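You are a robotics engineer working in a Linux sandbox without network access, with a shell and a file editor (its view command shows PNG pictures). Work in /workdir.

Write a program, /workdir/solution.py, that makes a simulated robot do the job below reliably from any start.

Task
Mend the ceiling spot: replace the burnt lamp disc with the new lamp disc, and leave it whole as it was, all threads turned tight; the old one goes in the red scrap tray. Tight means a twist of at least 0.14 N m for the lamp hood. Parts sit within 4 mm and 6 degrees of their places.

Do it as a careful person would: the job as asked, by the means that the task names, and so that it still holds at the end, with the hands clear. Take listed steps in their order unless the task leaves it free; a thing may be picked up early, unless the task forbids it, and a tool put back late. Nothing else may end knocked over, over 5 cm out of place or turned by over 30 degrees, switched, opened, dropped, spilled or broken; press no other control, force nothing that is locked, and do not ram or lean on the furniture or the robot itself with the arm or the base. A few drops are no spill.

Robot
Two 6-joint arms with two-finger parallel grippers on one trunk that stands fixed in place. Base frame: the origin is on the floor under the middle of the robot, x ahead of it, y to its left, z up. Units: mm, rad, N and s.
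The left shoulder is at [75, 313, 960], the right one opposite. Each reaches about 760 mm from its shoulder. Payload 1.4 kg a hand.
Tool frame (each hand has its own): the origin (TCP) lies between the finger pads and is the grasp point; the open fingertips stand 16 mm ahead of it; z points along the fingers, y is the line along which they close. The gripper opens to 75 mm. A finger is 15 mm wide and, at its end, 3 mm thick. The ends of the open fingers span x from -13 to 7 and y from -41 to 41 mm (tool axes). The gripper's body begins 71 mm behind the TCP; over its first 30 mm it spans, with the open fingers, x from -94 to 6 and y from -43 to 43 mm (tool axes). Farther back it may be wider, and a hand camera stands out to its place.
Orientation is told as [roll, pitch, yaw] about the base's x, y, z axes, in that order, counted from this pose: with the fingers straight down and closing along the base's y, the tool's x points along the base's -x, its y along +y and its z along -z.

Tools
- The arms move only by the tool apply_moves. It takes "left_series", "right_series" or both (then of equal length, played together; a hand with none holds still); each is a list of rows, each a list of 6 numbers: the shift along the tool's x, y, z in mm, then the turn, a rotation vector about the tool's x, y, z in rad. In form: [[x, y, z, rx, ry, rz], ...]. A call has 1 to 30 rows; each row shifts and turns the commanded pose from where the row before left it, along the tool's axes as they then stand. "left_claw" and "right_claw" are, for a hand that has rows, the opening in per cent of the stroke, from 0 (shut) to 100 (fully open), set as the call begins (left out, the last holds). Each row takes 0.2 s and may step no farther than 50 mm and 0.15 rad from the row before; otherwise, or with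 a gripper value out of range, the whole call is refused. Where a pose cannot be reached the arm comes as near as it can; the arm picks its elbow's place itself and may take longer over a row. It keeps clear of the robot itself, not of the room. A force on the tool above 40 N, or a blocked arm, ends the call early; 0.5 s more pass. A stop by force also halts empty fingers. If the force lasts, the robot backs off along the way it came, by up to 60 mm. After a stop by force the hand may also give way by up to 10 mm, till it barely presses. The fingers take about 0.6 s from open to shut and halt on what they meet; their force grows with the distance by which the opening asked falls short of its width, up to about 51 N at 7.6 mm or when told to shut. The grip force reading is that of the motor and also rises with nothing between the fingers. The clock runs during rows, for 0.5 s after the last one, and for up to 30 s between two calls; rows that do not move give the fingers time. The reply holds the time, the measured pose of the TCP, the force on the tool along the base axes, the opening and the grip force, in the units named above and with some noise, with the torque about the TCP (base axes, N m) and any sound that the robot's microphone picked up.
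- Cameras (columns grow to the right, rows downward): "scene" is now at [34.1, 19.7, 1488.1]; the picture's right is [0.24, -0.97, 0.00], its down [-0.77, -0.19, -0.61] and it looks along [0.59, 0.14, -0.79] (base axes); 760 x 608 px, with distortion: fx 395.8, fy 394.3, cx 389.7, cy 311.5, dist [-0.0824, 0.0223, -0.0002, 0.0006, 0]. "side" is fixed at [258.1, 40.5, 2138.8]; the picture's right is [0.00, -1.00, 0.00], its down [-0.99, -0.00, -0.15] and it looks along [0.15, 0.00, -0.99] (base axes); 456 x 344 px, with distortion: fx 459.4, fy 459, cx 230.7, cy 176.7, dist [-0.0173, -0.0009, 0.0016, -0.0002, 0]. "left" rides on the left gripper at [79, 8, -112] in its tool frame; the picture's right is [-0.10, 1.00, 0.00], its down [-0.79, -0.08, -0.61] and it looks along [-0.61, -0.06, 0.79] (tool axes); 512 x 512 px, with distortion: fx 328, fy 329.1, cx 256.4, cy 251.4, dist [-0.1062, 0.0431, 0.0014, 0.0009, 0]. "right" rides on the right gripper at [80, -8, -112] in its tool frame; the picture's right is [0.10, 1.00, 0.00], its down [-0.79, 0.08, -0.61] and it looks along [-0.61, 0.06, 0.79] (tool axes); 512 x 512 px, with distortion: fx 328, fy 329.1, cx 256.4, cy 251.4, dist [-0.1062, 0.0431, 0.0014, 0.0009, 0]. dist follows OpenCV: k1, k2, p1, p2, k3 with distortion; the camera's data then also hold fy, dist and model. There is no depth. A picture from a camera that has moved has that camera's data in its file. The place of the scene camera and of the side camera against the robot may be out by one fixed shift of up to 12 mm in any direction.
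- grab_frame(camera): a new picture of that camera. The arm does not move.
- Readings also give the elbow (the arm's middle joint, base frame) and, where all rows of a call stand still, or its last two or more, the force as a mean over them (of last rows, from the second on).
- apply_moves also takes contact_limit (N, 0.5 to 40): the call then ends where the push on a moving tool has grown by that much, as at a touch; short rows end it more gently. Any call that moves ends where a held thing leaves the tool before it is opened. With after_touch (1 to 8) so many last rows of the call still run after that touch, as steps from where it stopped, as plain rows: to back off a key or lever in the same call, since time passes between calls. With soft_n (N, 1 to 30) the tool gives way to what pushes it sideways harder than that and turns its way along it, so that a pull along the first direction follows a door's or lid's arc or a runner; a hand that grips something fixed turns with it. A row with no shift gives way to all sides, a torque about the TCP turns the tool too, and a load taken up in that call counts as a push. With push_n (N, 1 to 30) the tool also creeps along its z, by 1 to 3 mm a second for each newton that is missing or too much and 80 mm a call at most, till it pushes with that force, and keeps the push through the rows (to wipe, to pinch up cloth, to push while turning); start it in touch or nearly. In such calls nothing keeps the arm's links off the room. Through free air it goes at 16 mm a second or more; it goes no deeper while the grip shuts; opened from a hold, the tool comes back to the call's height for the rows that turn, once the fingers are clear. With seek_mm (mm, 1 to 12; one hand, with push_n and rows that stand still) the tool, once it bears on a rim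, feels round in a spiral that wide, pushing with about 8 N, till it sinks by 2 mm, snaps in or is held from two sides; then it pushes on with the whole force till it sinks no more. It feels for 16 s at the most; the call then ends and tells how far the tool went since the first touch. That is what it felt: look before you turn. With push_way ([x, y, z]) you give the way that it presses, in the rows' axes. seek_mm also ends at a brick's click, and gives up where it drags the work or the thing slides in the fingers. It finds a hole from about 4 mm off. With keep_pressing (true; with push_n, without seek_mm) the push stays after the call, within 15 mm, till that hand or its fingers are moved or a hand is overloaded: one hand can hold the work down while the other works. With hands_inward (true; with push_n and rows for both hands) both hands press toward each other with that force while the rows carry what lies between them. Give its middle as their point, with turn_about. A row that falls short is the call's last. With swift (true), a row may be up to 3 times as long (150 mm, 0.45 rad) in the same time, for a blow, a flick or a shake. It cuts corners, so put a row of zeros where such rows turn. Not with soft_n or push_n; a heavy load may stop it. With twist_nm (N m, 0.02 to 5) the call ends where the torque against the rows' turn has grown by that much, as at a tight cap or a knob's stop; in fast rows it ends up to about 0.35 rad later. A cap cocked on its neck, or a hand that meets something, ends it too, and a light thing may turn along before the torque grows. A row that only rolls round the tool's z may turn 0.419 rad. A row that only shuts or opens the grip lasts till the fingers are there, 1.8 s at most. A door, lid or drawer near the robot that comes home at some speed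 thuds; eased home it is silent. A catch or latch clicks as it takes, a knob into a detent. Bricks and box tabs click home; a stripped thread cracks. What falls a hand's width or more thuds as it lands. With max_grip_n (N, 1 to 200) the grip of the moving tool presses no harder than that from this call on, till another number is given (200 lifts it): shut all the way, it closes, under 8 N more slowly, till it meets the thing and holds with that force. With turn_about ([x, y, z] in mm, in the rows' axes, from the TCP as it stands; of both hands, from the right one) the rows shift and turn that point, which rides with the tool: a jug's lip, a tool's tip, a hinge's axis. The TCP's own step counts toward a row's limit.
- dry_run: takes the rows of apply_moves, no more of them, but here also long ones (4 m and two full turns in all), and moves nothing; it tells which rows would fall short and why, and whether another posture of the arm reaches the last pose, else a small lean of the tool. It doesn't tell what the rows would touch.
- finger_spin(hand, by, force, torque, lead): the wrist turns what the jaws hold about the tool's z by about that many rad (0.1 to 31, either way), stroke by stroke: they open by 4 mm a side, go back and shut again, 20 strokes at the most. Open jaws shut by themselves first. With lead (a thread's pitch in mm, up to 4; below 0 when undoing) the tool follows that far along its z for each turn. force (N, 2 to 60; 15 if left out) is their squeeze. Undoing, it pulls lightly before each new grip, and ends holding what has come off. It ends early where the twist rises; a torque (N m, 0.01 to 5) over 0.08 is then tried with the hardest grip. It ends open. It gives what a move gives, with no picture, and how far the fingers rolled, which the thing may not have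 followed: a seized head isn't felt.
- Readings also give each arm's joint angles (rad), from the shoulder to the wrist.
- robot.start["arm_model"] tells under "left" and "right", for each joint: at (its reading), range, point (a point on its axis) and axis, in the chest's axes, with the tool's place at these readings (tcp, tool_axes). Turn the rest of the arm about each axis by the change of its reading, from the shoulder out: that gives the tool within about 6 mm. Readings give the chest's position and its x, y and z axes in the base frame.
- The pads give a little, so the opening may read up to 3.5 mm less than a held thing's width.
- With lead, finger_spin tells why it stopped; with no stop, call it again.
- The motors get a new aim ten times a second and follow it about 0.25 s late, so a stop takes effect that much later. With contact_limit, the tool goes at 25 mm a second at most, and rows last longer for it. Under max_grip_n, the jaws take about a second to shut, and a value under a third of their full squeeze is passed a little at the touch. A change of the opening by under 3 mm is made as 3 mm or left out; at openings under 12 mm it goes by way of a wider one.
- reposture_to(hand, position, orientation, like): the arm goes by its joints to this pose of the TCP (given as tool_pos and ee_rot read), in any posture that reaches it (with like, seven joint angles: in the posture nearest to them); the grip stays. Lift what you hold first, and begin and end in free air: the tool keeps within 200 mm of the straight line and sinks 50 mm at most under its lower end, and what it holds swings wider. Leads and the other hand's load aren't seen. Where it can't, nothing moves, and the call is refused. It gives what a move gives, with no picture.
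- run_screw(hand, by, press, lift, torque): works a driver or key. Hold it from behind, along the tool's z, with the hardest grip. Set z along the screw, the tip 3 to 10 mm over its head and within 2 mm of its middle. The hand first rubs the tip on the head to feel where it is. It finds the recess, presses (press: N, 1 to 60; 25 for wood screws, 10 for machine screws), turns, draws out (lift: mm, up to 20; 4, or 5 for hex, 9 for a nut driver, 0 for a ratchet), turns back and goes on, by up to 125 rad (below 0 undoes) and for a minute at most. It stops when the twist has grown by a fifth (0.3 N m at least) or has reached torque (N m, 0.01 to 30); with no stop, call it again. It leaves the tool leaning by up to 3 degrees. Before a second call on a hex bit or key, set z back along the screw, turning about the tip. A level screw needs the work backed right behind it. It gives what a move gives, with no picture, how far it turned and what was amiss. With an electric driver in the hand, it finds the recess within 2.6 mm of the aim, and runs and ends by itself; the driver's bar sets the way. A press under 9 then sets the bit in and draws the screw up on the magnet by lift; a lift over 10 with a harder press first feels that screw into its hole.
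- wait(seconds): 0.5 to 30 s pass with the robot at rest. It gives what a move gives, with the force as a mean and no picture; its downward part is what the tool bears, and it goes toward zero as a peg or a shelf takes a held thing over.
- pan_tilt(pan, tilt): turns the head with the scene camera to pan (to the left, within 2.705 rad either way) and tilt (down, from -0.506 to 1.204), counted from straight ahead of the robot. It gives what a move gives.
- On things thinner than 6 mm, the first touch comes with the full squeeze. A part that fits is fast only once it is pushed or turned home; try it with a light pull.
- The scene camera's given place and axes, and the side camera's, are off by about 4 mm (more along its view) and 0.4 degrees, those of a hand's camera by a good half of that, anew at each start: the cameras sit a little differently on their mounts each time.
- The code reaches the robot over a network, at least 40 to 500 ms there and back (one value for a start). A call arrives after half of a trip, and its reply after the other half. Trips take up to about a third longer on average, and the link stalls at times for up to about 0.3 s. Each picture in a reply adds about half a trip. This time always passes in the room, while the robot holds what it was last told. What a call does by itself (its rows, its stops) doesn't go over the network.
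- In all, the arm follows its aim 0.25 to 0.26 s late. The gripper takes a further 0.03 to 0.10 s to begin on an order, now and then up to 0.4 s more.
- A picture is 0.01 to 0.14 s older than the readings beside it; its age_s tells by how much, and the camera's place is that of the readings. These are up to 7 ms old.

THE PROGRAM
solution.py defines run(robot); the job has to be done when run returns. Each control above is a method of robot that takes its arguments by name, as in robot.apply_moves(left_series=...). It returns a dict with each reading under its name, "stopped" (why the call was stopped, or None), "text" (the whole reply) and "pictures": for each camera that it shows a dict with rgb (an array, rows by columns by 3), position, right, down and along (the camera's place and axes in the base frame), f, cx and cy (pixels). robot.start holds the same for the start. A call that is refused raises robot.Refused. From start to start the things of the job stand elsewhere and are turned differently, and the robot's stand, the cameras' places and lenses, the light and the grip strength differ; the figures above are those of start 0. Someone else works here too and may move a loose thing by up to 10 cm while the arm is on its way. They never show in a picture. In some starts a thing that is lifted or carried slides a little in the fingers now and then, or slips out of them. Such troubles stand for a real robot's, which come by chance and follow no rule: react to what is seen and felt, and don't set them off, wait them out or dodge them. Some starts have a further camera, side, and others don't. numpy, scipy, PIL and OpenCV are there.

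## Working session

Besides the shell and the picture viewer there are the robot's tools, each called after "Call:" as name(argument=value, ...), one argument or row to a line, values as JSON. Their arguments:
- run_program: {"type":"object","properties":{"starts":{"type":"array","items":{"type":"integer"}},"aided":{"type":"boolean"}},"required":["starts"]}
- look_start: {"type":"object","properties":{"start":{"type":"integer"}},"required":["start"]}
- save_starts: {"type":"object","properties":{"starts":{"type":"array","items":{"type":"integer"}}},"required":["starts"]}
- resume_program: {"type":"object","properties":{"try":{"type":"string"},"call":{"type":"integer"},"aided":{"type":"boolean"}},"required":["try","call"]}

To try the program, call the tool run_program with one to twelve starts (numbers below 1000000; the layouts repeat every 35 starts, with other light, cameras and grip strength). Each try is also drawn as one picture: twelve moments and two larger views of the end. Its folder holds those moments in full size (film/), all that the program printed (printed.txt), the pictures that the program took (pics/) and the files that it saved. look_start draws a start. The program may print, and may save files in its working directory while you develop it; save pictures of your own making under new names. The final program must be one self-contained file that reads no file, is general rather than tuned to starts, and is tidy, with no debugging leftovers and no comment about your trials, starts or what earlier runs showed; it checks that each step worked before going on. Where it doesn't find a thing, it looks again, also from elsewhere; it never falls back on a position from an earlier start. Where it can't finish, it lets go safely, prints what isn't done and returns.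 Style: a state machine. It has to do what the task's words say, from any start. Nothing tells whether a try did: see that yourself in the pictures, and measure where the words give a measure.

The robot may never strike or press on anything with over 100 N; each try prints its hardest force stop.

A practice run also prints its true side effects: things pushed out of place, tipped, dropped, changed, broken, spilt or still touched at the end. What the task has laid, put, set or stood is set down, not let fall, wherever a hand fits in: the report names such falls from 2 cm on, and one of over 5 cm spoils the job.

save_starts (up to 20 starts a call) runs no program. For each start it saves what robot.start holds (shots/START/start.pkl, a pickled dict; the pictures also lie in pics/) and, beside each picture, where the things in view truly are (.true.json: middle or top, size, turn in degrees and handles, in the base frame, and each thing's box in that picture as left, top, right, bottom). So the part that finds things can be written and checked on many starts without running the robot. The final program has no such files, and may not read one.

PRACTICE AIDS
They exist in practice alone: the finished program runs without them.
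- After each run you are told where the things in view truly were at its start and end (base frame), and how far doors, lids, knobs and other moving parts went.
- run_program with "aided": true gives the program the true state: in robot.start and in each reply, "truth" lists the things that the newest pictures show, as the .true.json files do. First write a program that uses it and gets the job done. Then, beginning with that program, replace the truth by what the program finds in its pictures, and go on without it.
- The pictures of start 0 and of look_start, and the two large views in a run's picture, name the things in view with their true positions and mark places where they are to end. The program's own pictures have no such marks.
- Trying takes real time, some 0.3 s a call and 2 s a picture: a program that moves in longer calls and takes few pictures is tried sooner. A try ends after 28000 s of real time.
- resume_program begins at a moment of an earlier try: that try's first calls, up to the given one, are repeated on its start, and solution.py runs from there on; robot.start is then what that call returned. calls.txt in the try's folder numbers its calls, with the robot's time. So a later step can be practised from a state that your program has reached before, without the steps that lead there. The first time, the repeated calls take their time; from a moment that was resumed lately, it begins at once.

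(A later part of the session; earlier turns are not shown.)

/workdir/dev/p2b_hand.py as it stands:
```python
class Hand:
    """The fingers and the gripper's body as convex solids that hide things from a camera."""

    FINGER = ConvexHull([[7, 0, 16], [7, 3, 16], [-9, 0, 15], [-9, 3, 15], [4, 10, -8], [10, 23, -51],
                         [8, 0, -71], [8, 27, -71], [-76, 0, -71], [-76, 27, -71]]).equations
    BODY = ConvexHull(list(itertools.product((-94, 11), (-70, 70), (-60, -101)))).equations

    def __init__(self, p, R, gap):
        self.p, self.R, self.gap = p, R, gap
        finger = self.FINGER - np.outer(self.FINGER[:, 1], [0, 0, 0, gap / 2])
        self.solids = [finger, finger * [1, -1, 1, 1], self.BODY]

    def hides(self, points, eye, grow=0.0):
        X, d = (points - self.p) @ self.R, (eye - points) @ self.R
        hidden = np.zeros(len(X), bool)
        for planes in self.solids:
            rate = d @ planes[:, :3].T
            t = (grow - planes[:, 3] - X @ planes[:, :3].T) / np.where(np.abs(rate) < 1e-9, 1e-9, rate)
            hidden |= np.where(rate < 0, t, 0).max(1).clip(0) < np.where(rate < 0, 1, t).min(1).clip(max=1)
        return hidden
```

View /tmp/z.png

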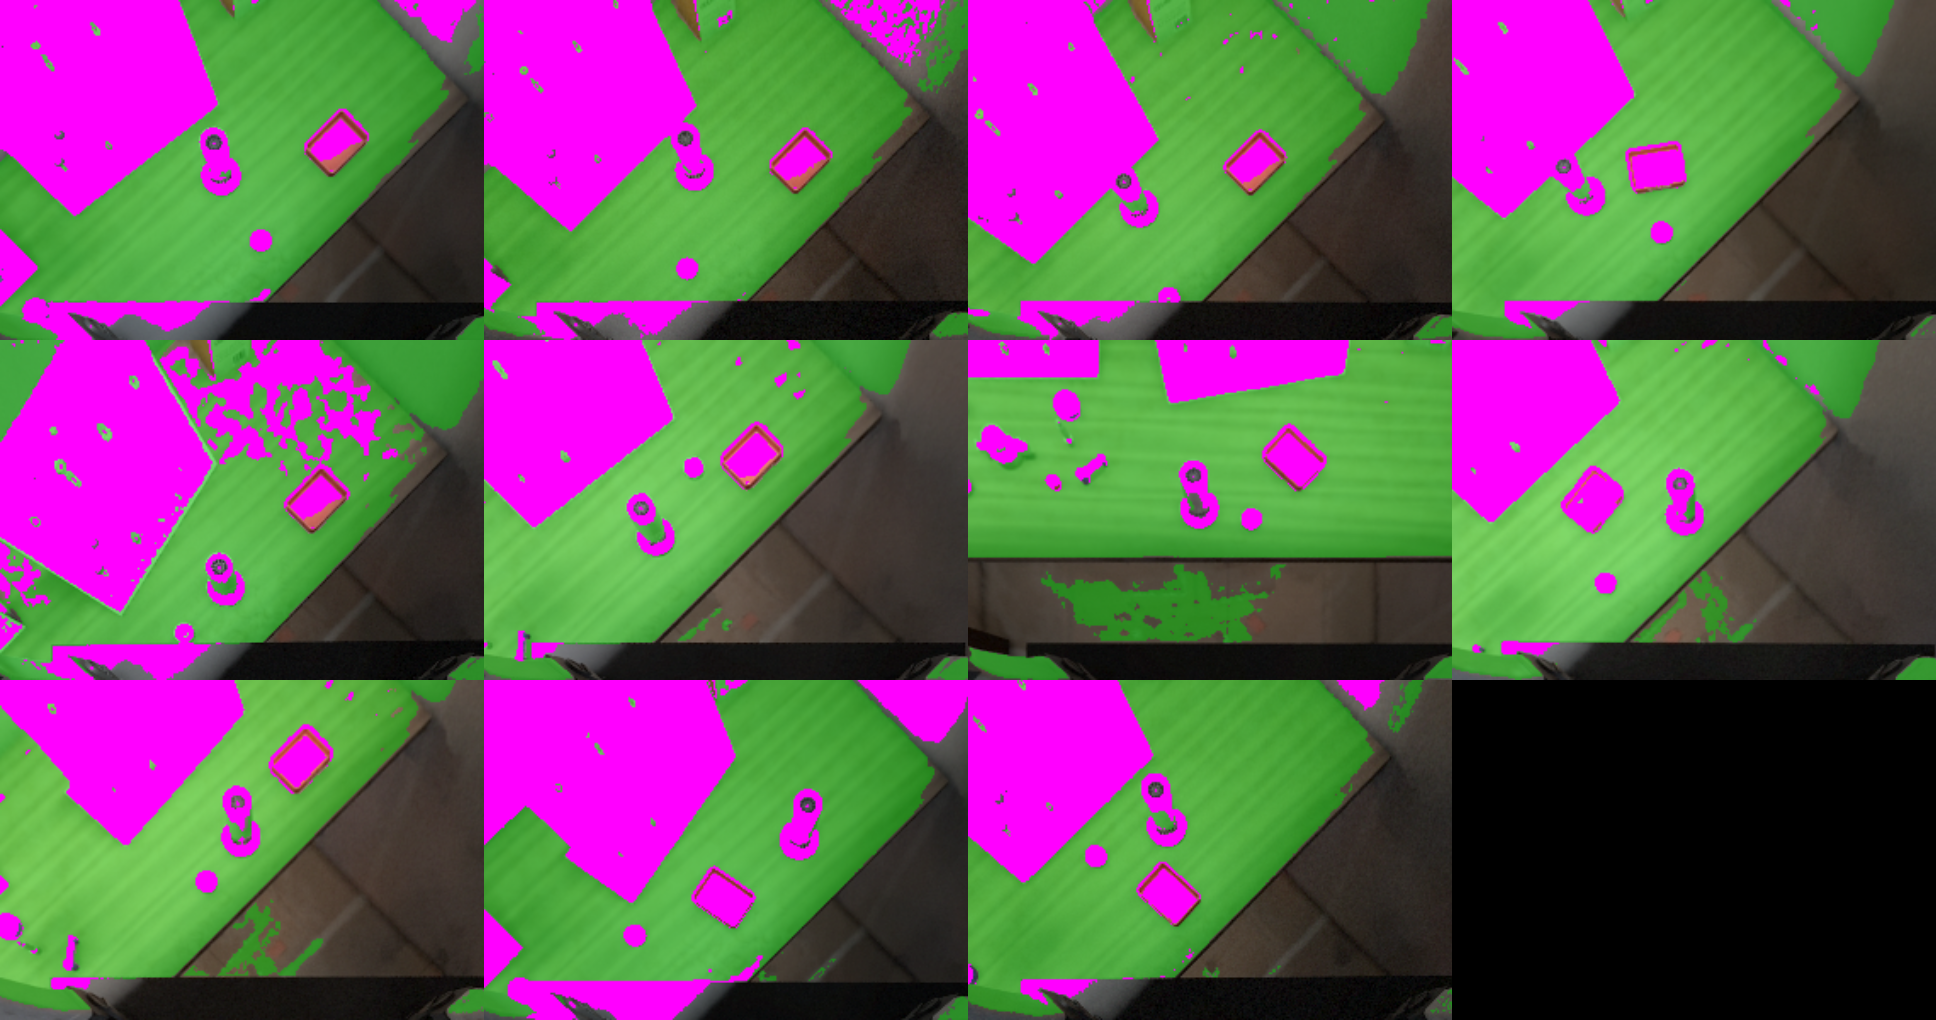

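```bash
cd /workdir/dev; ls -la; cat build.sh off.sh; cat p1_geom.py
```

```text
total 492
drwxr-xr-x 2 agent agent   4096 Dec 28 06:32 .
drwxr-xr-x 8 agent agent   4096 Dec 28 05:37 ..
-rw-r--r-- 1 agent agent    950 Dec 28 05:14 a1.py
-rw-r--r-- 1 agent agent    478 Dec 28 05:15 a2.py
-rw-r--r-- 1 agent agent    984 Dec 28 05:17 a3.py
-rw-r--r-- 1 agent agent   1778 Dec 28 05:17 a4.py
-rwxr-xr-x 1 agent agent    160 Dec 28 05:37 build.sh
-rw-r--r-- 1 agent agent   3185 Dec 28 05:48 devtools.py
-rw-r--r-- 1 agent agent    641 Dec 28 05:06 e1.py
-rw-r--r-- 1 agent agent    590 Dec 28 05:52 e10.py
-rw-r--r-- 1 agent agent   1929 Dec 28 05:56 e11.py
-rw-r--r-- 1 agent agent   2540 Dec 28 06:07 e12.py
-rw-r--r-- 1 agent agent   1443 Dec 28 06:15 e13.py
-rw-r--r-- 1 agent agent    380 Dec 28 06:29 e14.py
-rw-r--r-- 1 agent agent    604 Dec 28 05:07 e2.py
-rw-r--r-- 1 agent agent    801 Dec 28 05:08 e3.py
-rw-r--r-- 1 agent agent   1953 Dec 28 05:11 e4.py
-rw-r--r-- 1 agent agent   1305 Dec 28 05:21 e5.py
-rw-r--r-- 1 agent agent   1035 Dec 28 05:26 e6.py
-rw-r--r-- 1 agent agent    826 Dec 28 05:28 e7.py
-rw-r--r-- 1 agent agent   1455 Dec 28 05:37 e8.py
-rw-r--r-- 1 agent agent   1488 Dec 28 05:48 e9.py
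-rw-r--r-- 1 agent agent 314844 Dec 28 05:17 fits.pkl
-rw-r--r-- 1 agent agent   3868 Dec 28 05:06 lib0.py
-rw-r--r-- 1 agent agent    559 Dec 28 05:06 mont.py
-rwxr-xr-x 1 agent agent    152 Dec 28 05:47 off.sh
-rw-r--r-- 1 agent agent   3284 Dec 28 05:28 p1_geom.py
-rw-r--r-- 1 agent agent  10860 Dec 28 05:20 p2_vision.py
-rw-r--r-- 1 agent agent   1084 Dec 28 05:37 p2b_hand.py
-rw-r--r-- 1 agent agent    273 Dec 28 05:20 p2b_tmp.py
-rw-r--r-- 1 agent agent    962 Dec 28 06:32 p2c_parts.py
-rw-r--r-- 1 agent agent    708 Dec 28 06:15 p2c_tmp.py
-rw-r--r-- 1 agent agent   9192 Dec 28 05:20 p3_arm.py
-rw-r--r-- 1 agent agent    668 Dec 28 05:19 t1.py
-rw-r--r-- 1 agent agent   1537 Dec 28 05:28 t2.py
-rw-r--r-- 1 agent agent   1023 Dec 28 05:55 t3.py
-rw-r--r-- 1 agent agent   1492 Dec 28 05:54 t4.py
-rw-r--r-- 1 agent agent    677 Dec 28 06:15 t5.py
-rw-r--r-- 1 agent agent   1211 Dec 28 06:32 t6.py
-rw-r--r-- 1 agent agent   8194 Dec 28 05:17 vis0.py
-rw-r--r-- 1 agent agent   2971 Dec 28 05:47 vt.py
#!/bin/bash
cd /workdir/dev; cat p1_geom.py p2_vision.py p2b_hand.py p2c_tmp.py p3_arm.py devtools.py $1 > ../solution.py; python3 -m py_compile ../solution.py
#!/bin/bash
cd /workdir/dev; cat p1_geom.py p2_vision.py p2b_hand.py p2c_tmp.py p3_arm.py vt.py $1 > /tmp/off_$$.py; shift; python3 /tmp/off_$$.py "$@"
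import itertools

import cv2
import numpy as np
from scipy.spatial import ConvexHull

# ---------------------------------------------------------------- geometry

EX, EY, UP = np.eye(3)
DOWN = np.diag([-1.0, 1.0, -1.0])


def unit(v):
    return v / np.maximum(np.linalg.norm(v, axis=-1, keepdims=True), 1e-12)


def rot(v):
    return cv2.Rodrigues(np.array(v, float))[0]


def rotvec(R):
    sine = np.array([R[2, 1] - R[1, 2], R[0, 2] - R[2, 0], R[1, 0] - R[0, 1]]) / 2
    return unit(sine) * np.arctan2(np.linalg.norm(sine), (np.trace(R) - 1) / 2)


def turn_onto(a, b):
    """The smallest turn that takes direction a to direction b, as a rotation vector."""
    c = np.cross(a, b)
    return unit(c) * np.arctan2(np.linalg.norm(c), a @ b)


def attitude(yaw, lean):
    """Tool axes for a hand that faces yaw, with its fingers leaning forward by lean."""
    return rot(UP * yaw) @ rot(-EY * lean) @ DOWN


def heading(yaw):
    return np.array([np.cos(yaw), np.sin(yaw), 0.0])


def level(v):
    return np.array([v[0], v[1], 0.0])


def span(a, b):
    return float(np.hypot(a[0] - b[0], a[1] - b[1]))


def at_height(p, z):
    return np.array([p[0], p[1], z], float)


# ---------------------------------------------------------------- kinematics

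SHOULDER = {"left": np.array([60.0, 300.0, 960.0]), "right": np.array([60.0, -300.0, 960.0])}
JOINT_AXES = np.array([UP, EY, EY, EY, EX, UP])
LINKS = np.array([[20, 0, 0], [0, 0, 264], [-60, 0, 245], [0, 0, 74], [0, 0, 0], [44, 0, 166.3]])
JOINT_LOW = np.array([-1.9, -1.0, 0.62, -1.45, -1.2, -1.95])
JOINT_HIGH = np.array([1.9, 1.95, 2.9, 1.47, 1.2, 1.95])


def chain(side, q):
    """Points on the six joint axes and the TCP, the axes, and the tool's orientation."""
    points, axes, R = [SHOULDER[side]], [], np.eye(3)
    for angle, axis, link in zip(q, JOINT_AXES, LINKS):
        axes.append(R @ axis)
        R = R @ rot(axis * angle)
        points.append(points[-1] + R @ link)
    return np.array(points), np.array(axes), R


def forward(side, q):
    points, _, R = chain(side, q)
    return points[-1], R


def jacobian(side, q):
    points, axes, _ = chain(side, q)
    return np.vstack([np.cross(axes, points[-1] - points[:-1]).T, axes.T])


def inverse(side, p, R):
    """Joint angles (elbow up) for a tool pose; out of reach gives a straight elbow."""
    wrist = p - R @ LINKS[5] - SHOULDER[side]
    swing = np.arctan2(wrist[1], wrist[0])
    M = rot(-UP * swing) @ R
    pitch = np.arctan2(M[0, 2], M[2, 2]) % (2 * np.pi)
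    out = np.hypot(wrist[0], wrist[1]) - LINKS[0, 0] - LINKS[3, 2] * np.sin(pitch)
    up = wrist[2] - LINKS[3, 2] * np.cos(pitch)
    upper, fore = np.linalg.norm(LINKS[1:3], axis=1)
    bend = np.arccos(np.clip((out**2 + up**2 - upper**2 - fore**2) / (2 * upper * fore), -1, 1))
    lift = np.arctan2(out, up) - np.arctan2(fore * np.sin(bend), upper + fore * np.cos(bend))
    elbow = bend + np.arctan2(-LINKS[2, 0], LINKS[2, 2])
    return np.array([swing, lift, elbow, pitch - lift - elbow,
                     -np.arcsin(np.clip(M[1, 2], -1, 1)), np.arctan2(M[1, 0], M[1, 1])])


def margin(side, p, R):
    """How far (rad) the pose stays inside the joints' usable range."""
    q = inverse(side, p, R)
    return float(min((q - JOINT_LOW).min(), (JOINT_HIGH - q).min()))
```

```bash
cd /workdir/dev; cat p2_vision.py p2b_hand.py p2c_parts.py p2c_tmp.py
```

```text
# ---------------------------------------------------------------- edge fitting

class Shape:
    """A round body, in mm from its foot.

    rims: (radius, height, contrast, side); contrast 1 is bright inside, -1 dark inside, 0 either.
    walls: (radius, low, high) cylinders whose silhouette shows.
    solids: (radius, low, high) cylinders that hide what is behind them.
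    """

    def __init__(self, rims=(), walls=(), solids=()):
        self.rims, self.walls, self.solids = list(rims), list(walls), list(solids)

    def raised(self, dz):
        return Shape([(r, h + dz, c, s) for r, h, c, s in self.rims],
                     [(r, a + dz, b + dz) for r, a, b in self.walls],
                     [(r, a + dz, b + dz) for r, a, b in self.solids])

    def __add__(self, other):
        return Shape(self.rims + other.rims, self.walls + other.walls, self.solids + other.solids)


class Body:
    """A shape at a place; a fit adds its quality (0 to 1) and its covariance."""

    def __init__(self, shape, foot, axis=UP, quality=0.0, cov=None):
        self.shape, self.foot, self.axis = shape, np.array(foot, float), np.array(axis, float)
        self.quality, self.cov = quality, cov

    def axes(self):
        across = unit(np.cross(self.axis, EX if abs(self.axis[0]) < 0.9 else EY))
        return np.array([across, np.cross(self.axis, across), self.axis])

    def point(self, height):
        return self.foot + height * self.axis

    def moved(self, shift):
        return Body(self.shape, self.foot + shift, self.axis)

    def hides(self, points, eye, grow=0.0):
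        B = self.axes()
        X = (points - self.foot) @ B.T
        d = (eye - points) @ B.T
        rise = np.where(np.abs(d[:, 2]) < 1e-6, 1e-6, d[:, 2])
        nearest = -(X[:, :2] * d[:, :2]).sum(1) / np.maximum((d[:, :2] ** 2).sum(1), 1e-9)
        hidden = np.zeros(len(X), bool)
        for r, low, high in self.shape.solids:
            a, b = (low - grow - X[:, 2]) / rise, (high + grow - X[:, 2]) / rise
            t0, t1 = np.maximum(np.minimum(a, b), 0), np.minimum(np.maximum(a, b), 1)
            t = np.clip(nearest, t0, t1)[:, None]
            hidden |= (t1 > t0) & (np.linalg.norm(X[:, :2] + t * d[:, :2], axis=1) < r + grow)
        return hidden


class View:
    """One picture with its camera, and the means to find bodies in it by their edges."""

    def __init__(self, picture):
        self.rgb = np.asarray(picture["rgb"])
        self.eye = np.array(picture["position"], float)
        u, _, vt = np.linalg.svd(np.array([picture[k] for k in ("right", "down", "along")], float))
        self.axes = u @ vt
        self.focal = np.array([picture["f"], picture.get("fy", picture["f"])])
        self.centre = np.array([picture["cx"], picture["cy"]])
        self.dist = np.array(picture.get("dist", np.zeros(5)), float)
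        image = self.rgb.astype(np.float32)
        tones = np.dstack([image @ np.float32([0.1, 0.35, 0.55]), 1.5 * (image[..., 0] - image[..., 2])])
        self.light = cv2.GaussianBlur(tones[..., 0], (0, 0), 2.5) + 14
        sharp = cv2.GaussianBlur(tones, (0, 0), 0.8) - 0.8 * cv2.GaussianBlur(tones, (0, 0), 3.0)
        self.slopes = np.dstack([cv2.Sobel(sharp, cv2.CV_32F, 1, 0), cv2.Sobel(sharp, cv2.CV_32F, 0, 1)]) / 8
        self.free = np.zeros(image.shape[:2], np.uint8)
        self.free[3:-3, 3:-3] = 1
        self.blockers = []

    def pixel(self, points):
        Y = (points - self.eye) @ self.axes.T
        depth = np.maximum(Y[..., 2], 1e-3)
        x, y = np.clip(Y[..., 0] / depth, -9, 9), np.clip(Y[..., 1] / depth, -9, 9)
        r = np.minimum(x * x + y * y, 2.5)
        k1, k2, p1, p2, k3 = self.dist
        gain = 1 + r * (k1 + r * (k2 + r * k3))
        return np.stack([x * gain + 2 * p1 * x * y + p2 * (r + 2 * x * x),
                         y * gain + p1 * (r + 2 * y * y) + 2 * p2 * x * y], -1) * self.focal + self.centre

    def ray(self, pixel):
        K = np.array([[self.focal[0], 0, self.centre[0]], [0, self.focal[1], self.centre[1]], [0, 0, 1]])
        x, y = cv2.undistortPoints(np.array(pixel, float).reshape(1, 1, 2), K, self.dist).ravel()
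        return unit(np.array([x, y, 1.0]) @ self.axes)

    @staticmethod
    def sample(image, pixels, how=cv2.INTER_LINEAR):
        flat = pixels.reshape(-1, 2).astype(np.float32)
        width = min(len(flat), 4096)
        grid = np.vstack([flat, np.zeros((-len(flat) % width, 2), np.float32)]).reshape(-1, width, 2)
        values = cv2.remap(image, grid, None, how).reshape((-1,) + image.shape[2:])
        return values[:len(flat)].reshape(pixels.shape[:-1] + image.shape[2:])

    def sees(self, pixels):
        return self.sample(self.free, pixels, cv2.INTER_NEAREST) > 0

    def edge(self, pixels, normals, contrast, how=cv2.INTER_LINEAR):
        g = self.sample(self.slopes, pixels, how)
        tone = g[..., 0] * normals[..., 0] + g[..., 2] * normals[..., 1]
        hue = g[..., 1] * normals[..., 0] + g[..., 3] * normals[..., 1]
        fall = np.where(contrast == 0, np.abs(tone), -contrast * tone)
        return np.hypot(np.maximum(fall, 0), hue * (fall > -0.3 * np.abs(hue)))

    def outline(self, body, spacing=3.0):
        """The body's visible edges: points, pixels, outward normals in the picture, contrast, number."""
        B = body.axes()
        eye = B @ (self.eye - body.foot)
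        azimuth, off_axis = np.arctan2(eye[1], eye[0]), np.hypot(eye[0], eye[1])
        density = self.focal[0] / np.linalg.norm(eye) / spacing
        rows = []
        for k, (r, h, contrast, side) in enumerate(body.shape.rims):
            turn = np.linspace(0, 2 * np.pi, int(np.clip(2 * np.pi * r * density, 20, 110)), endpoint=False)
            if side != "all":
                turn = turn[(np.cos(turn) * off_axis > r) == (side == "near")]
            c, s, one = np.cos(turn + azimuth), np.sin(turn + azimuth), np.ones(len(turn))
            rows.append(np.c_[r * c, r * s, h * one, -s, c, 0 * one, contrast * one, k * one])
        for k, (r, low, high) in enumerate(body.shape.walls, len(rows)):
            n = int(np.clip((high - low) * density * off_axis / np.linalg.norm(eye), 2, 40))
            for side in (-1, 1) if off_axis > 1.15 * r else ():
                x, y, _ = r * heading(azimuth + side * np.arccos(r / off_axis))
                rows.append([[x, y, z, 0, 0, side, 0, k] for z in np.linspace(low, high, n)])
        rows = np.vstack(rows)
        points = body.foot + rows[:, :3] @ B
        hidden = body.hides(points, self.eye)
        for blocker in self.blockers:
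            hidden |= blocker.hides(points, self.eye, 2.0)
        points, rows = points[~hidden], rows[~hidden]
        pixels = self.pixel(points)
        along = unit(self.pixel(points + 0.1 * rows[:, 3:6] @ B) - pixels)
        return points, pixels, np.c_[-along[:, 1], along[:, 0]], rows[:, 6], rows[:, 7]

    def sweep(self, body, reach):
        """Slides the outline over the picture, up to reach mm; gives the best score and place."""
        points, pixels, normals, contrast, _ = self.outline(body, 5.0)
        if len(points) < 8:
            return 0.0, body
        middle = points.mean(0)
        distance = np.linalg.norm(middle - self.eye)
        steps = np.ceil(min(reach * self.focal[0] / distance, 75) / 1.5)
        grid = np.arange(-steps, steps + 1) * 1.5
        shifts = np.stack(np.meshgrid(grid, grid), -1).reshape(-1, 1, 2)
        trial = pixels + shifts
        e = self.edge(trial, normals, contrast) / np.maximum(self.sample(self.light, trial), 14)
        score = np.where(self.sees(trial), e / (e + 0.05), 0.2).mean(1)
        best = score.argmax()
        place = self.eye + self.ray(self.pixel(middle) + shifts[best, 0]) * distance
        return float(score[best]), body.moved(place - middle)

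    def offsets(self, points, pixels, normals, contrast, width):
        """For each outline point: the way to the picture's edge, its weight, and pixels per mm."""
        t = np.arange(-width - 1, width + 1.01, 0.5)
        line = pixels[:, None] + t[:, None] * normals[:, None]
        along = np.c_[-normals[:, 1], normals[:, 0]][:, None]
        e = sum(self.edge(line + k * along, normals[:, None], contrast[:, None], cv2.INTER_CUBIC)
                for k in (-1, 0, 1)) / 3 / self.sample(self.light, pixels)[:, None]
        mid = e[:, 1:-1]
        merit = mid / (mid + 0.04) * ((mid >= e[:, :-2]) & (mid > e[:, 2:])) * np.exp(-0.5 * (t[1:-1] / width) ** 2)
        i, k = np.arange(len(e)), merit.argmax(1) + 1
        before, peak, after = e[i, k - 1], e[i, k], e[i, k + 1]
        way = t[k] + 0.25 * np.clip((before - after) / np.minimum(before - 2 * peak + after, -1e-9), -1, 1)
        weight = np.where(merit.max(1) > 0, peak**2 / (peak**2 + 0.025**2), 0)
        gain = np.stack([((self.pixel(points + 0.1 * b) - pixels) * normals).sum(1) * 10 for b in np.eye(3)], 1)
        return way, weight, gain

    def refine(self, start, prior, spread, widths=(5, 3, 2, 1.5, 1.5)):
        """Fits place and tilt to the edges; spread (across, height, tilt) ties it to the prior."""
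        body = Body(start.shape, start.foot, start.axis)
        tie = np.diag(np.array(spread, float)[[0, 0, 1, 2, 2, 2]] ** -2)
        for width in widths:
            points, pixels, normals, contrast, _ = self.outline(body)
            seen = self.sees(pixels) if len(points) else np.zeros(0, bool)
            if seen.sum() < 12:
                return Body(start.shape, start.foot, start.axis)
            way, weight, gain = self.offsets(points[seen], pixels[seen], normals[seen], contrast[seen], width)
            lever = np.cross(points[seen] - body.foot, gain)
            J = np.c_[gain, lever - np.outer(lever @ body.axis, body.axis)]
            pull = tie @ np.r_[prior.foot - body.foot, turn_onto(body.axis, prior.axis)]
            step = np.zeros(6)
            for scale in (width, width / 2, width / 3, max(width / 4, 0.4)):
                w = weight / (1 + ((way - J @ step) / scale) ** 2) ** 2 / 1.5**2
                information = J.T @ (J * w[:, None]) + tie
                step = np.linalg.solve(information, J.T @ (w * way) + pull)
            body = Body(body.shape, body.foot + step[:3], rot(step[3:]) @ body.axis)
        body.quality = float((weight * (np.abs(way - J @ step) < 0.9)).sum() / max(seen.sum(), 0.5 * len(seen)))
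        body.cov = np.linalg.inv(information)
        return body

    def find(self, guess, reach, spread):
        """The best fit of a body within about reach mm of a guess."""
        depth = unit(guess.foot - self.eye)
        nearer = [d for d in (0, -1, 1, -2, 2) if abs(d) * 8 <= min(reach, 2 * spread[1])]
        starts = sorted((self.sweep(guess.moved(depth * d * 8), reach) for d in nearer), key=lambda s: -s[0])
        return max((self.refine(start, guess, spread) for _, start in starts[:2]), key=lambda b: b.quality)


class Hand:
    """The fingers and the gripper's body as convex solids that hide things from a camera."""

    FINGER = ConvexHull([[7, 0, 16], [7, 3, 16], [-9, 0, 15], [-9, 3, 15], [4, 10, -8], [10, 23, -51],
                         [8, 0, -71], [8, 27, -71], [-76, 0, -71], [-76, 27, -71]]).equations
    BODY = ConvexHull(list(itertools.product((-94, 11), (-70, 70), (-60, -101)))).equations

    def __init__(self, p, R, gap):
        self.p, self.R, self.gap = p, R, gap
        finger = self.FINGER - np.outer(self.FINGER[:, 1], [0, 0, 0, gap / 2])
        self.solids = [finger, finger * [1, -1, 1, 1], self.BODY]

    def hides(self, points, eye, grow=0.0):
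        X, d = (points - self.p) @ self.R, (eye - points) @ self.R
        hidden = np.zeros(len(X), bool)
        for planes in self.solids:
            rate = d @ planes[:, :3].T
            t = (grow - planes[:, 3] - X @ planes[:, :3].T) / np.where(np.abs(rate) < 1e-9, 1e-9, rate)
            hidden |= np.where(rate < 0, t, 0).max(1).clip(0) < np.where(rate < 0, 1, t).min(1).clip(max=1)
        return hidden


# ---------------------------------------------------------------- the lamp's parts

FLANGE = Shape([(45.15, 7.6, 1, "all"), (44.9, -0.2, 0, "near"), (29, 35.6, 0, "near")],
               solids=[(44.3, 0.5, 7), (28, 8, 38.5)])
NECK = Shape([(29, 39, 0, "all")], solids=[(24.5, 38, 50.8)])
PIN = Shape([(25, 51.2, 0, "all"), (5.4, 57.3, 0, "far"), (5.7, 52.3, 0, "near")], solids=[(4.5, 51, 56.5)])
DISC = Shape([(23.3, 12, 0, "all"), (15.05, 18, 0, "all"), (23.1, -0.2, 0, "near")],
             [(23.3, 1, 11)], [(22.6, 0.5, 11.5), (14.5, 11.5, 17.5)])
OPTICS = Shape([(23.3, 44.7, -1, "far")] + [(23.3, h, 0, "near") for h in (44.7, 34.9, 24.3, 0)],
               [(23.3, 35, 44)], [(22.8, 0.5, 44.2)])
HOOD = Shape([(28.1, 73, 0, "all"), (20.8, 73.1, -1, "all"), (20.8, 69.5, 0, "far"), (29, -0.1, 0, "near")],
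             [(29.1, 3, 70)], [(27.8, 0.5, 68.5)])
TRAY = Shape(solids=[(75, 0, 22)])
TRAY_SIZE, TRAY_FLOOR = (120, 90), 4.0
HOOD_TIGHT = 40.5


BASE=Shape([(45.15,7.6,1,'all'),(44.9,-.2,0,'near'),(29,35.6,0,'near')],[],[(28,8,38.5),(44.3,.5,7)])
NECK=Shape([(29,39,0,'all')],[],[(24.5,38,50.8)])
BARE=BASE+NECK+Shape([(25,51.2,0,'all'),(5.4,57.3,0,'far'),(5.7,52.3,0,'near')])
RING=Shape([(23.3,44.7,-1,'far'),(23.3,44.7,0,'near'),(23.3,34.9,0,'near'),(23.3,24.3,0,'near'),(23.3,0,0,'near')],[(23.3,35,44)],[(22.8,.5,44.2)])
DISC=Shape([(23.3,12,0,'all'),(15.05,18,0,'all'),(23.1,-.2,0,'near')],[(23.3,1,11)],[(22.6,.5,11.5),(14.5,11.5,17.5)])
HOOD=Shape([(28.1,73,0,'all'),(20.8,73.1,-1,'all'),(20.8,69.5,0,'far'),(29,-.1,0,'near')],[(29.1,3,70)],[(27.8,.5,68.5)])
LIT=BASE+NECK+DISC.raised(52)
STACKED=LIT+RING.raised(64)
SPOT=BASE+HOOD.raised(40.5)
```

```bash
cd /workdir/dev; cat p3_arm.py devtools.py vt.py
```

```text
# ---------------------------------------------------------------- arm control

DEAD_BAND = np.array([6.0, 20.0, 16.0, 10.0, 11.0, 10.0]) / 1000
PLAY = np.array([3.2, 1.8, 0.7, 0.7, 2.0, 1.7]) / 1000
STIFFNESS = np.array([80.0, 80.0, 80.0, 10.0, 10.0, 10.0]) * 1000


class Trouble(Exception):
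    """A step did not work out; the state machine decides what comes next."""


class Calibration:
    """Kalman filter for what lies between the motors' readings and the true hand and camera.

    State: joint offsets, joint flex under the hand's weight, the camera's shift and turn on
    its mount, and the foot of the upright thing that serves as the target.
    """

    def __init__(self, side):
        self.side = side
        self.x = np.zeros(21)
        self.x[9:11] = 0.008, 0.005
        sigma = [0.02] * 6 + [0, 0.001, 0.002, 0.008, 0.008, 0] + [2.0] * 3 + [0.003] * 3 + [0] * 3
        self.P = np.diag(np.square(sigma))

    def weight_torque(self, q):
        points, axes, R = chain(self.side, q)
        return (np.cross(points[5] + 50 * R[:, 2] - points[:-1], -0.012 * UP) * axes).sum(1)

    def joint_error(self, q):
        return self.x[:6] + self.x[6:12] * self.weight_torque(q)

    def set_target(self, foot, across, height):
        self.x[18:] = foot
        self.P[18:], self.P[:, 18:] = 0, 0
        self.P[18:, 18:] = np.diag(np.square([across, across, height]))

    def sensitivity(self, q, eye, point):
        """How a thing that the camera sees at point shifts and turns with the state."""
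        points, axes, R = chain(self.side, q)
        joints = np.vstack([np.cross(axes, point - points[:-1]).T, axes.T])
        mount = np.block([[R, np.cross(R.T, point - eye).T], [np.zeros((3, 3)), R]])
        return np.hstack([joints, joints * self.weight_torque(q), mount, -np.eye(6, 3)])

    def update(self, H, residual, noise, gate=40.0):
        S = H @ self.P @ H.T + noise
        if residual @ np.linalg.solve(S, residual) > gate:
            return False
        gain = np.linalg.solve(S, H @ self.P).T
        self.x = self.x + gain @ residual
        self.P = self.P - gain @ S @ gain.T
        return True

    def observe(self, q, eye, body):
        residual = np.r_[self.x[18:] - body.foot, turn_onto(body.axis, UP)[:2]]
        noise = body.cov[:5, :5] + np.diag(np.square([0.5, 0.5, 0.5, 0.0015, 0.0015]))
        return self.update(self.sensitivity(q, eye, body.foot)[:5], residual, noise)


class Arm:
    """One arm, driven joint by joint so that friction and play can be allowed for.

    Poses given to it and taken from it are true ones, by its calibration.
    """

    def __init__(self, robot, side):
        self.robot, self.side = robot, side
        self.cal = Calibration(side)
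        self.band = DEAD_BAND.copy()
        self.way, self.slack, self.load = np.zeros(6), np.zeros(6), np.zeros(6)
        self.doubt = np.array([np.diag([(0.6 * b) ** 2, (0.2 * b) ** 2]) for b in DEAD_BAND])
        self.read(robot.start)
        self.aim = self.motors.copy()

    def read(self, reply):
        roll, pitch, yaw = reply[self.side + "_ee_rot"]
        self.read_R = rot(UP * yaw) @ rot(EY * pitch) @ rot(EX * roll) @ DOWN
        self.read_p = np.array(reply[self.side + "_tool_pos"], float)
        self.motors = inverse(self.side, self.read_p, self.read_R)
        self.gap = reply[self.side + "_finger_gap"]
        self.force = np.array(reply.get(self.side + "_mean force", reply[self.side + "_ft_force"]))
        self.torque = np.array(reply[self.side + "_ft_torque"])

    def joints(self):
        return self.motors + self.slack + self.cal.joint_error(self.motors)

    def pose(self):
        return forward(self.side, self.joints())

    def bearing(self, point):
        d = point - SHOULDER[self.side]
        return float(np.arctan2(d[1], d[0]))

    def look(self):
        view = View(self.robot.grab_frame(camera=self.side)["pictures"][self.side])
        p, R = self.pose()
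        view.eye = p + R @ (self.read_R.T @ (view.eye - self.read_p) + self.cal.x[12:15])
        view.axes = view.axes @ (R @ rot(self.cal.x[15:18]) @ self.read_R.T).T
        view.blockers.append(Hand(p, R, self.gap))
        return view

    def send(self, aims, **options):
        """Plays joint aims as rows. Gives the reason if the robot did not carry them out."""
        rows, (p, R) = [], forward(self.side, self.aim)
        for start, end in zip([self.aim] + aims, aims):
            goal_p, goal_R = forward(self.side, end)
            n = int(max(np.linalg.norm(goal_p - p) / 46, np.linalg.norm(rotvec(R.T @ goal_R)) / 0.14)) + 1
            for k in range(1, n + 1):
                next_p, next_R = forward(self.side, start + (end - start) * k / n)
                rows.append(np.r_[R.T @ (next_p - p), rotvec(R.T @ next_R)].tolist())
                p, R = next_p, next_R
        self.aim = aims[-1]
        for part in np.array_split(rows, -(-len(rows) // 30)):
            reply = self.robot.apply_moves(**{self.side + "_series": part.tolist()}, **options)
            self.read(reply)
            if reply["stopped"] or "out of reach" in reply["text"]:
                self.aim, self.way, self.load = self.motors.copy(), np.zeros(6), np.zeros(6)
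                self.doubt[:, 0, 0] += self.band**2
                return reply["stopped"] or "out of reach"
        return None

    def follow(self, poses, press=0.0, twist=0.0, free=True, fine=False, **options):
        """Leads the hand through poses, pressing down (N) and twisting about the vertical (N m)."""
        before, lag = self.motors, self.aim - self.motors - self.load
        motors, slack, way, run, aims = before, self.slack, self.way, np.zeros(6), []
        wrench = np.array([0, 0, -press, 0, 0, 1000 * twist])
        for p, R in poses:
            q = inverse(self.side, p, R)
            if (q < JOINT_LOW - 0.09).any() or (q > JOINT_HIGH + 0.06).any():
                raise Trouble("a pose is out of the %s arm's reach" % self.side)
            step = q - self.cal.joint_error(q) - motors - slack
            moving = np.abs(step) > (0.0005 if fine else 0.001) * np.array([1, 1, 1, 2, 2, 4])
            turned = moving & (np.sign(step) != way)
            way = np.where(moving, np.sign(step), way)
            run = np.where(turned, 0, run) + moving * np.abs(step)
            motors = np.where(moving, motors + slack + step + PLAY * way, motors)
            slack = np.where(moving, -PLAY * way, slack)
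            lag = np.where(turned | (run > 0.02), way * self.band * (0.85 if fine else 1), lag)
            load = jacobian(self.side, q).T @ wrench / STIFFNESS
            aims.append(motors + lag + load)
        self.way, self.load = way, load
        stopped = self.send(aims + aims[-1:], **options)
        self.slack = np.where(run > 0.02, slack, np.clip(self.slack + before - self.motors, -PLAY, PLAY))
        if stopped:
            raise Trouble("the %s arm was stopped: %s" % (self.side, stopped))
        if free and not press and not twist:
            self.learn_friction(run > 0.015, np.abs(self.motors - before).max())

    def learn_friction(self, moved, distance):
        """Updates, for joints that ran, where the command truly lies and how far they trail it."""
        self.doubt[:, 0, 0] += (0.004 * min(distance, 1.0)) ** 2 + 0.0005**2
        self.aim = self.aim.copy()
        for i in np.flatnonzero(moved):
            h, P = np.array([1.0, self.way[i]]), self.doubt[i]
            surprise = self.aim[i] - self.motors[i] - self.way[i] * self.band[i]
            gain = P @ h / (h @ P @ h + 0.003**2)
            self.aim[i] -= gain[0] * surprise
            self.band[i] = np.clip(self.band[i] + gain[1] * surprise, 0.4 * DEAD_BAND[i], 2 * DEAD_BAND[i])
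            self.doubt[i] = P - np.outer(gain, h @ P)

    def route(self, waypoints, step, turn):
        poses, (p, R) = [], self.pose()
        for goal_p, goal_R in waypoints:
            w = rotvec(goal_R @ R.T)
            n = int(max(np.linalg.norm(goal_p - p) / step, np.linalg.norm(w) / turn)) + 1
            poses += [(p + (goal_p - p) * k / n, rot(w * k / n) @ R) for k in range(1, n + 1)]
            p, R = goal_p, goal_R
        return poses

    def move(self, *waypoints, step=28.0, turn=0.1, **options):
        self.follow(self.route(waypoints, step, turn), **options)

    def settle(self, p, R, within=0.6, tries=5, **options):
        """Nudges the hand until it rests at the pose."""
        for _ in range(tries):
            now_p, now_R = self.pose()
            if np.linalg.norm(now_p - p) < within and np.linalg.norm(rotvec(R @ now_R.T)) < 0.012 * within:
                return True
            self.follow([(p, R)], fine=True, **options)
        return False

    def claw(self, opening, force=200):
        """Sets the fingers' opening (mm) and the most that they may press (N)."""
        before = self.motors
        options = {self.side + "_claw": min(100.0, opening / 0.75), "max_grip_n": force}
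        stopped = self.send([self.aim], **options)
        self.slack = np.clip(self.slack + before - self.motors, -PLAY, PLAY)
        if stopped:
            raise Trouble("the %s arm was stopped: %s" % (self.side, stopped))


import pickle,time
np.set_printoptions(precision=2,suppress=True,linewidth=170)
class Spy:
    """development wrapper around the robot: keeps truth and a log"""
    def __init__(s,robot):
        s._r=robot;s.start=robot.start;s.Refused=robot.Refused;s.truth=robot.start.get('truth');s.n=0;s.last=robot.start;s.log=[]
    def __getattr__(s,name):
        def f(**kw):
            r=getattr(s._r,name)(**kw);s.n+=1
            if 'truth' in r:s.truth=r['truth']
            if 'clock' in r:s.last=r
            extra=[l for l in r['text'].split('\n') if not l.startswith(('left_','right_','chest','head','clock','left joints','right joints','taken'))]
            if extra:print('  !',s.n,name,extra)
            return r
        return f
    def true(s,name):
        for t in s.truth or []:
            if t['name']==name:return t
    def foot(s,name):
        t=s.true(name);return np.array(t['centre'][:2]+[t['foot_top_z'][0]])
    def tell(s,tag=''):
        print('  T',tag,s.n,' | '.join('%s %d %d %d y%d t%d'%(t['name'].replace('spot lamp ','').replace('lamp ',''),*t['centre'],t['yaw'],t['tilt']) for t in s.truth or [] if 'centre' in t and not any(w in t['name'] for w in('leaflet','tray','pump','press','riser','spout','vent'))))
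def quick_cal(robot,A,foot,n=9):
    A.cal.set_target(foot,5,.5);rad=A.bearing(foot);far=max(0,(span(foot,SHOULDER[A.side])-440)/250)
    plan=[(0,.15,200),(0,0,160),(-.9,.1,175),(-.9,.45,150),(0,.5,150),(.9,.45,150),(.9,.1,175),(0,.25,150)]
    for dy,lean,h in plan:
        R=attitude(rad+dy,lean+far);p=foot+UP*h-heading(rad+dy)*(10+110*(lean+far))
        if margin(A.side,p,R)<0: print('skip');continue
        A.move((p,R));v=A.look();g=Body(SPOT,A.cal.x[18:]);b=v.find(g,25,(20,20,.08))
        ok=b.quality>.55 and A.cal.observe(A.joints(),v.eye,b)
        print('cal',round(b.quality,2),b.foot-g.foot,b.axis[:2]*1000,ok)
    print((A.cal.x[:12]*1000).round(),A.cal.x[12:15],A.cal.x[15:18]*1000,A.cal.x[18:],'band',A.band*1000)
def park(A):
    A.move((SHOULDER[A.side]+[200,30*np.sign(SHOULDER[A.side][1]),30],attitude(0,.1)))
def save_arm(A,name):
    pickle.dump({k:(v if k!='cal' else v.__dict__) for k,v in A.__dict__.items() if k!='robot'},open(name,'wb'))
def load_arm(robot,side,name):
    A=Arm(robot,side);d=pickle.load(open(name,'rb'));A.cal.__dict__.update(d.pop('cal'));A.__dict__.update(d);return A
def keep(v,name):
    b=v.blockers[0]
    pickle.dump(dict(rgb=v.rgb,position=v.eye,right=v.axes[0],down=v.axes[1],along=v.axes[2],f=v.focal[0],fy=v.focal[1],cx=v.centre[0],cy=v.centre[1],dist=v.dist,hand=(b.p,b.R,getattr(b,'gap',75))),open(name+'.pkl','wb'))
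    cv2.imwrite(name+'.png',v.rgb[...,::-1])
def gp(foot,h,yaw,lean):
    R=attitude(yaw,lean);return foot+UP*h-R@np.array([-1+5*min(1,lean/.6),0,15.5]),R
def tour(L,foot,top,tag,plan=None):
    rad=L.bearing(foot)
    for k,(dy,lean,h) in enumerate(plan or [(0,.15,60),(0,0,30),(-.9,.1,40),(-.9,.55,30),(0,.6,25),(.9,.55,30),(0,.25,25)]):
        R=attitude(rad+dy,lean);p=foot+UP*(top+h)-heading(rad+dy)*(10+110*lean);p[2]=max(p[2],foot[2]+135*(abs(dy)>0 or lean>.3))
        if margin(L.side,p,R)<0:continue
        L.move((p,R));keep(L.look(),'%s%d'%(tag,k))
# offline vision tools (exec after the parts)
import pickle,glob
np.set_printoptions(precision=2,suppress=True,linewidth=170)
def loadv(fn):
    d=pickle.load(open(fn,'rb'));v=View(d)
    if d.get('hand') is not None:v.blockers.append(Hand(*d['hand']))
    v.name=fn.split('/')[-1];return v
def draw(v,bodies,zoom=3,size=None,gamma=.6,flip=True,text='',out=520):
    P=np.vstack([v.outline(b)[1] for b in bodies]);c=(P.min(0)+P.max(0))/2
    size=size or int(max(np.ptp(P,axis=0).max()*1.25,60));zoom=out/size
    M=np.array([[zoom,0,out/2-zoom*c[0]],[0,zoom,out/2-zoom*c[1]]])
    im=(255*(v.rgb/255.)**gamma).astype('uint8')[...,::-1]
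    im=cv2.warpAffine(np.ascontiguousarray(im),M,(out,out),flags=cv2.INTER_CUBIC)
    for b,col in zip(bodies,[(0,255,0),(255,0,255),(0,200,255),(255,200,0)]*5):
        for p in v.outline(b)[1]:
            q=M@np.r_[p,1];cv2.circle(im,(int(q[0]*16),int(q[1]*16)),20,col,-1,cv2.LINE_AA,4)
    if flip:im=np.ascontiguousarray(im[::-1,::-1])
    cv2.putText(im,getattr(v,'name','')+' '+' '.join('%.2f'%b.quality for b in bodies)+' '+text,(4,16),0,.5,(0,255,255),1);return im
def sheet(ims,cols,fn):
    ims=ims+[ims[0]*0]*(-len(ims)%cols)
    cv2.imwrite(fn,np.vstack([np.hstack(ims[i:i+cols]) for i in range(0,len(ims),cols)]))
def geo(items,shape,fixed=(),W=1.5,spread=(5,5,.03),rounds=4):
    """items: [view, body]; adjusts radius and height of the rims, radius of the walls"""
    for _ in range(rounds):
        nr=len(shape.rims);n=2*nr+len(shape.walls);A=np.eye(n)/1.0**2;B=np.zeros(n);cnt=np.zeros(n);good=np.zeros(n)
        for it in items:
            v,b=it[:2];pr=it[2] if len(it)>2 else b;b=v.refine(Body(shape,b.foot,b.axis),pr,spread,(2,1.5,1.5));it[1]=b
            P,px,N,C,K=v.outline(b);s=v.sees(px);P,px,N,C,K=P[s],px[s],N[s],C[s],K[s].astype(int)
            way,w,g=v.offsets(P,px,N,C,W);w0=w*(abs(way)<.9);w=w/(1+(way/.7)**2)**2
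            X=P-b.foot;radial=unit(X-np.outer(X@b.axis,b.axis));G=np.zeros((len(P),n));i=np.arange(len(P));r=K<nr
            G[i[r],2*K[r]]=(g*radial).sum(1)[r];G[i[r],2*K[r]+1]=(g@b.axis)[r];G[i[~r],K[~r]+nr]=(g*radial).sum(1)[~r]
            col=np.where(r,2*K,K+nr);np.add.at(cnt,col,1);np.add.at(good,col,w0)
            J=np.c_[g,np.cross(X,g)];tie=np.diag(np.array(spread,float)[[0,0,1,2,2,2]]**-2)
            I=np.linalg.inv(J.T@(J*w[:,None])+tie);GW=G.T*w;GJ=GW@J
            A+=GW@G-GJ@I@GJ.T;B+=GW@way-GJ@I@(J.T@(w*way))
        for f in fixed:A[f,f]+=1e6
        d=np.linalg.solve(A,B)
        shape=Shape([(round(r+d[2*k],2),round(h+d[2*k+1],2),c,s) for k,(r,h,c,s) in enumerate(shape.rims)],[(round(r+d[2*nr+k],2),a,b) for k,(r,a,b) in enumerate(shape.walls)],shape.solids)
    for k,r in enumerate(shape.rims):print('  rim',[float(x) for x in r[:2]],r[2:],'n',cnt[2*k],'good %.2f'%(good[2*k]/max(cnt[2*k],1)))
    for k,r in enumerate(shape.walls):print('  wall',[float(x) for x in r],'n',cnt[2*nr+k],'good %.2f'%(good[2*nr+k]/max(cnt[2*nr+k],1)))
    return shape
```

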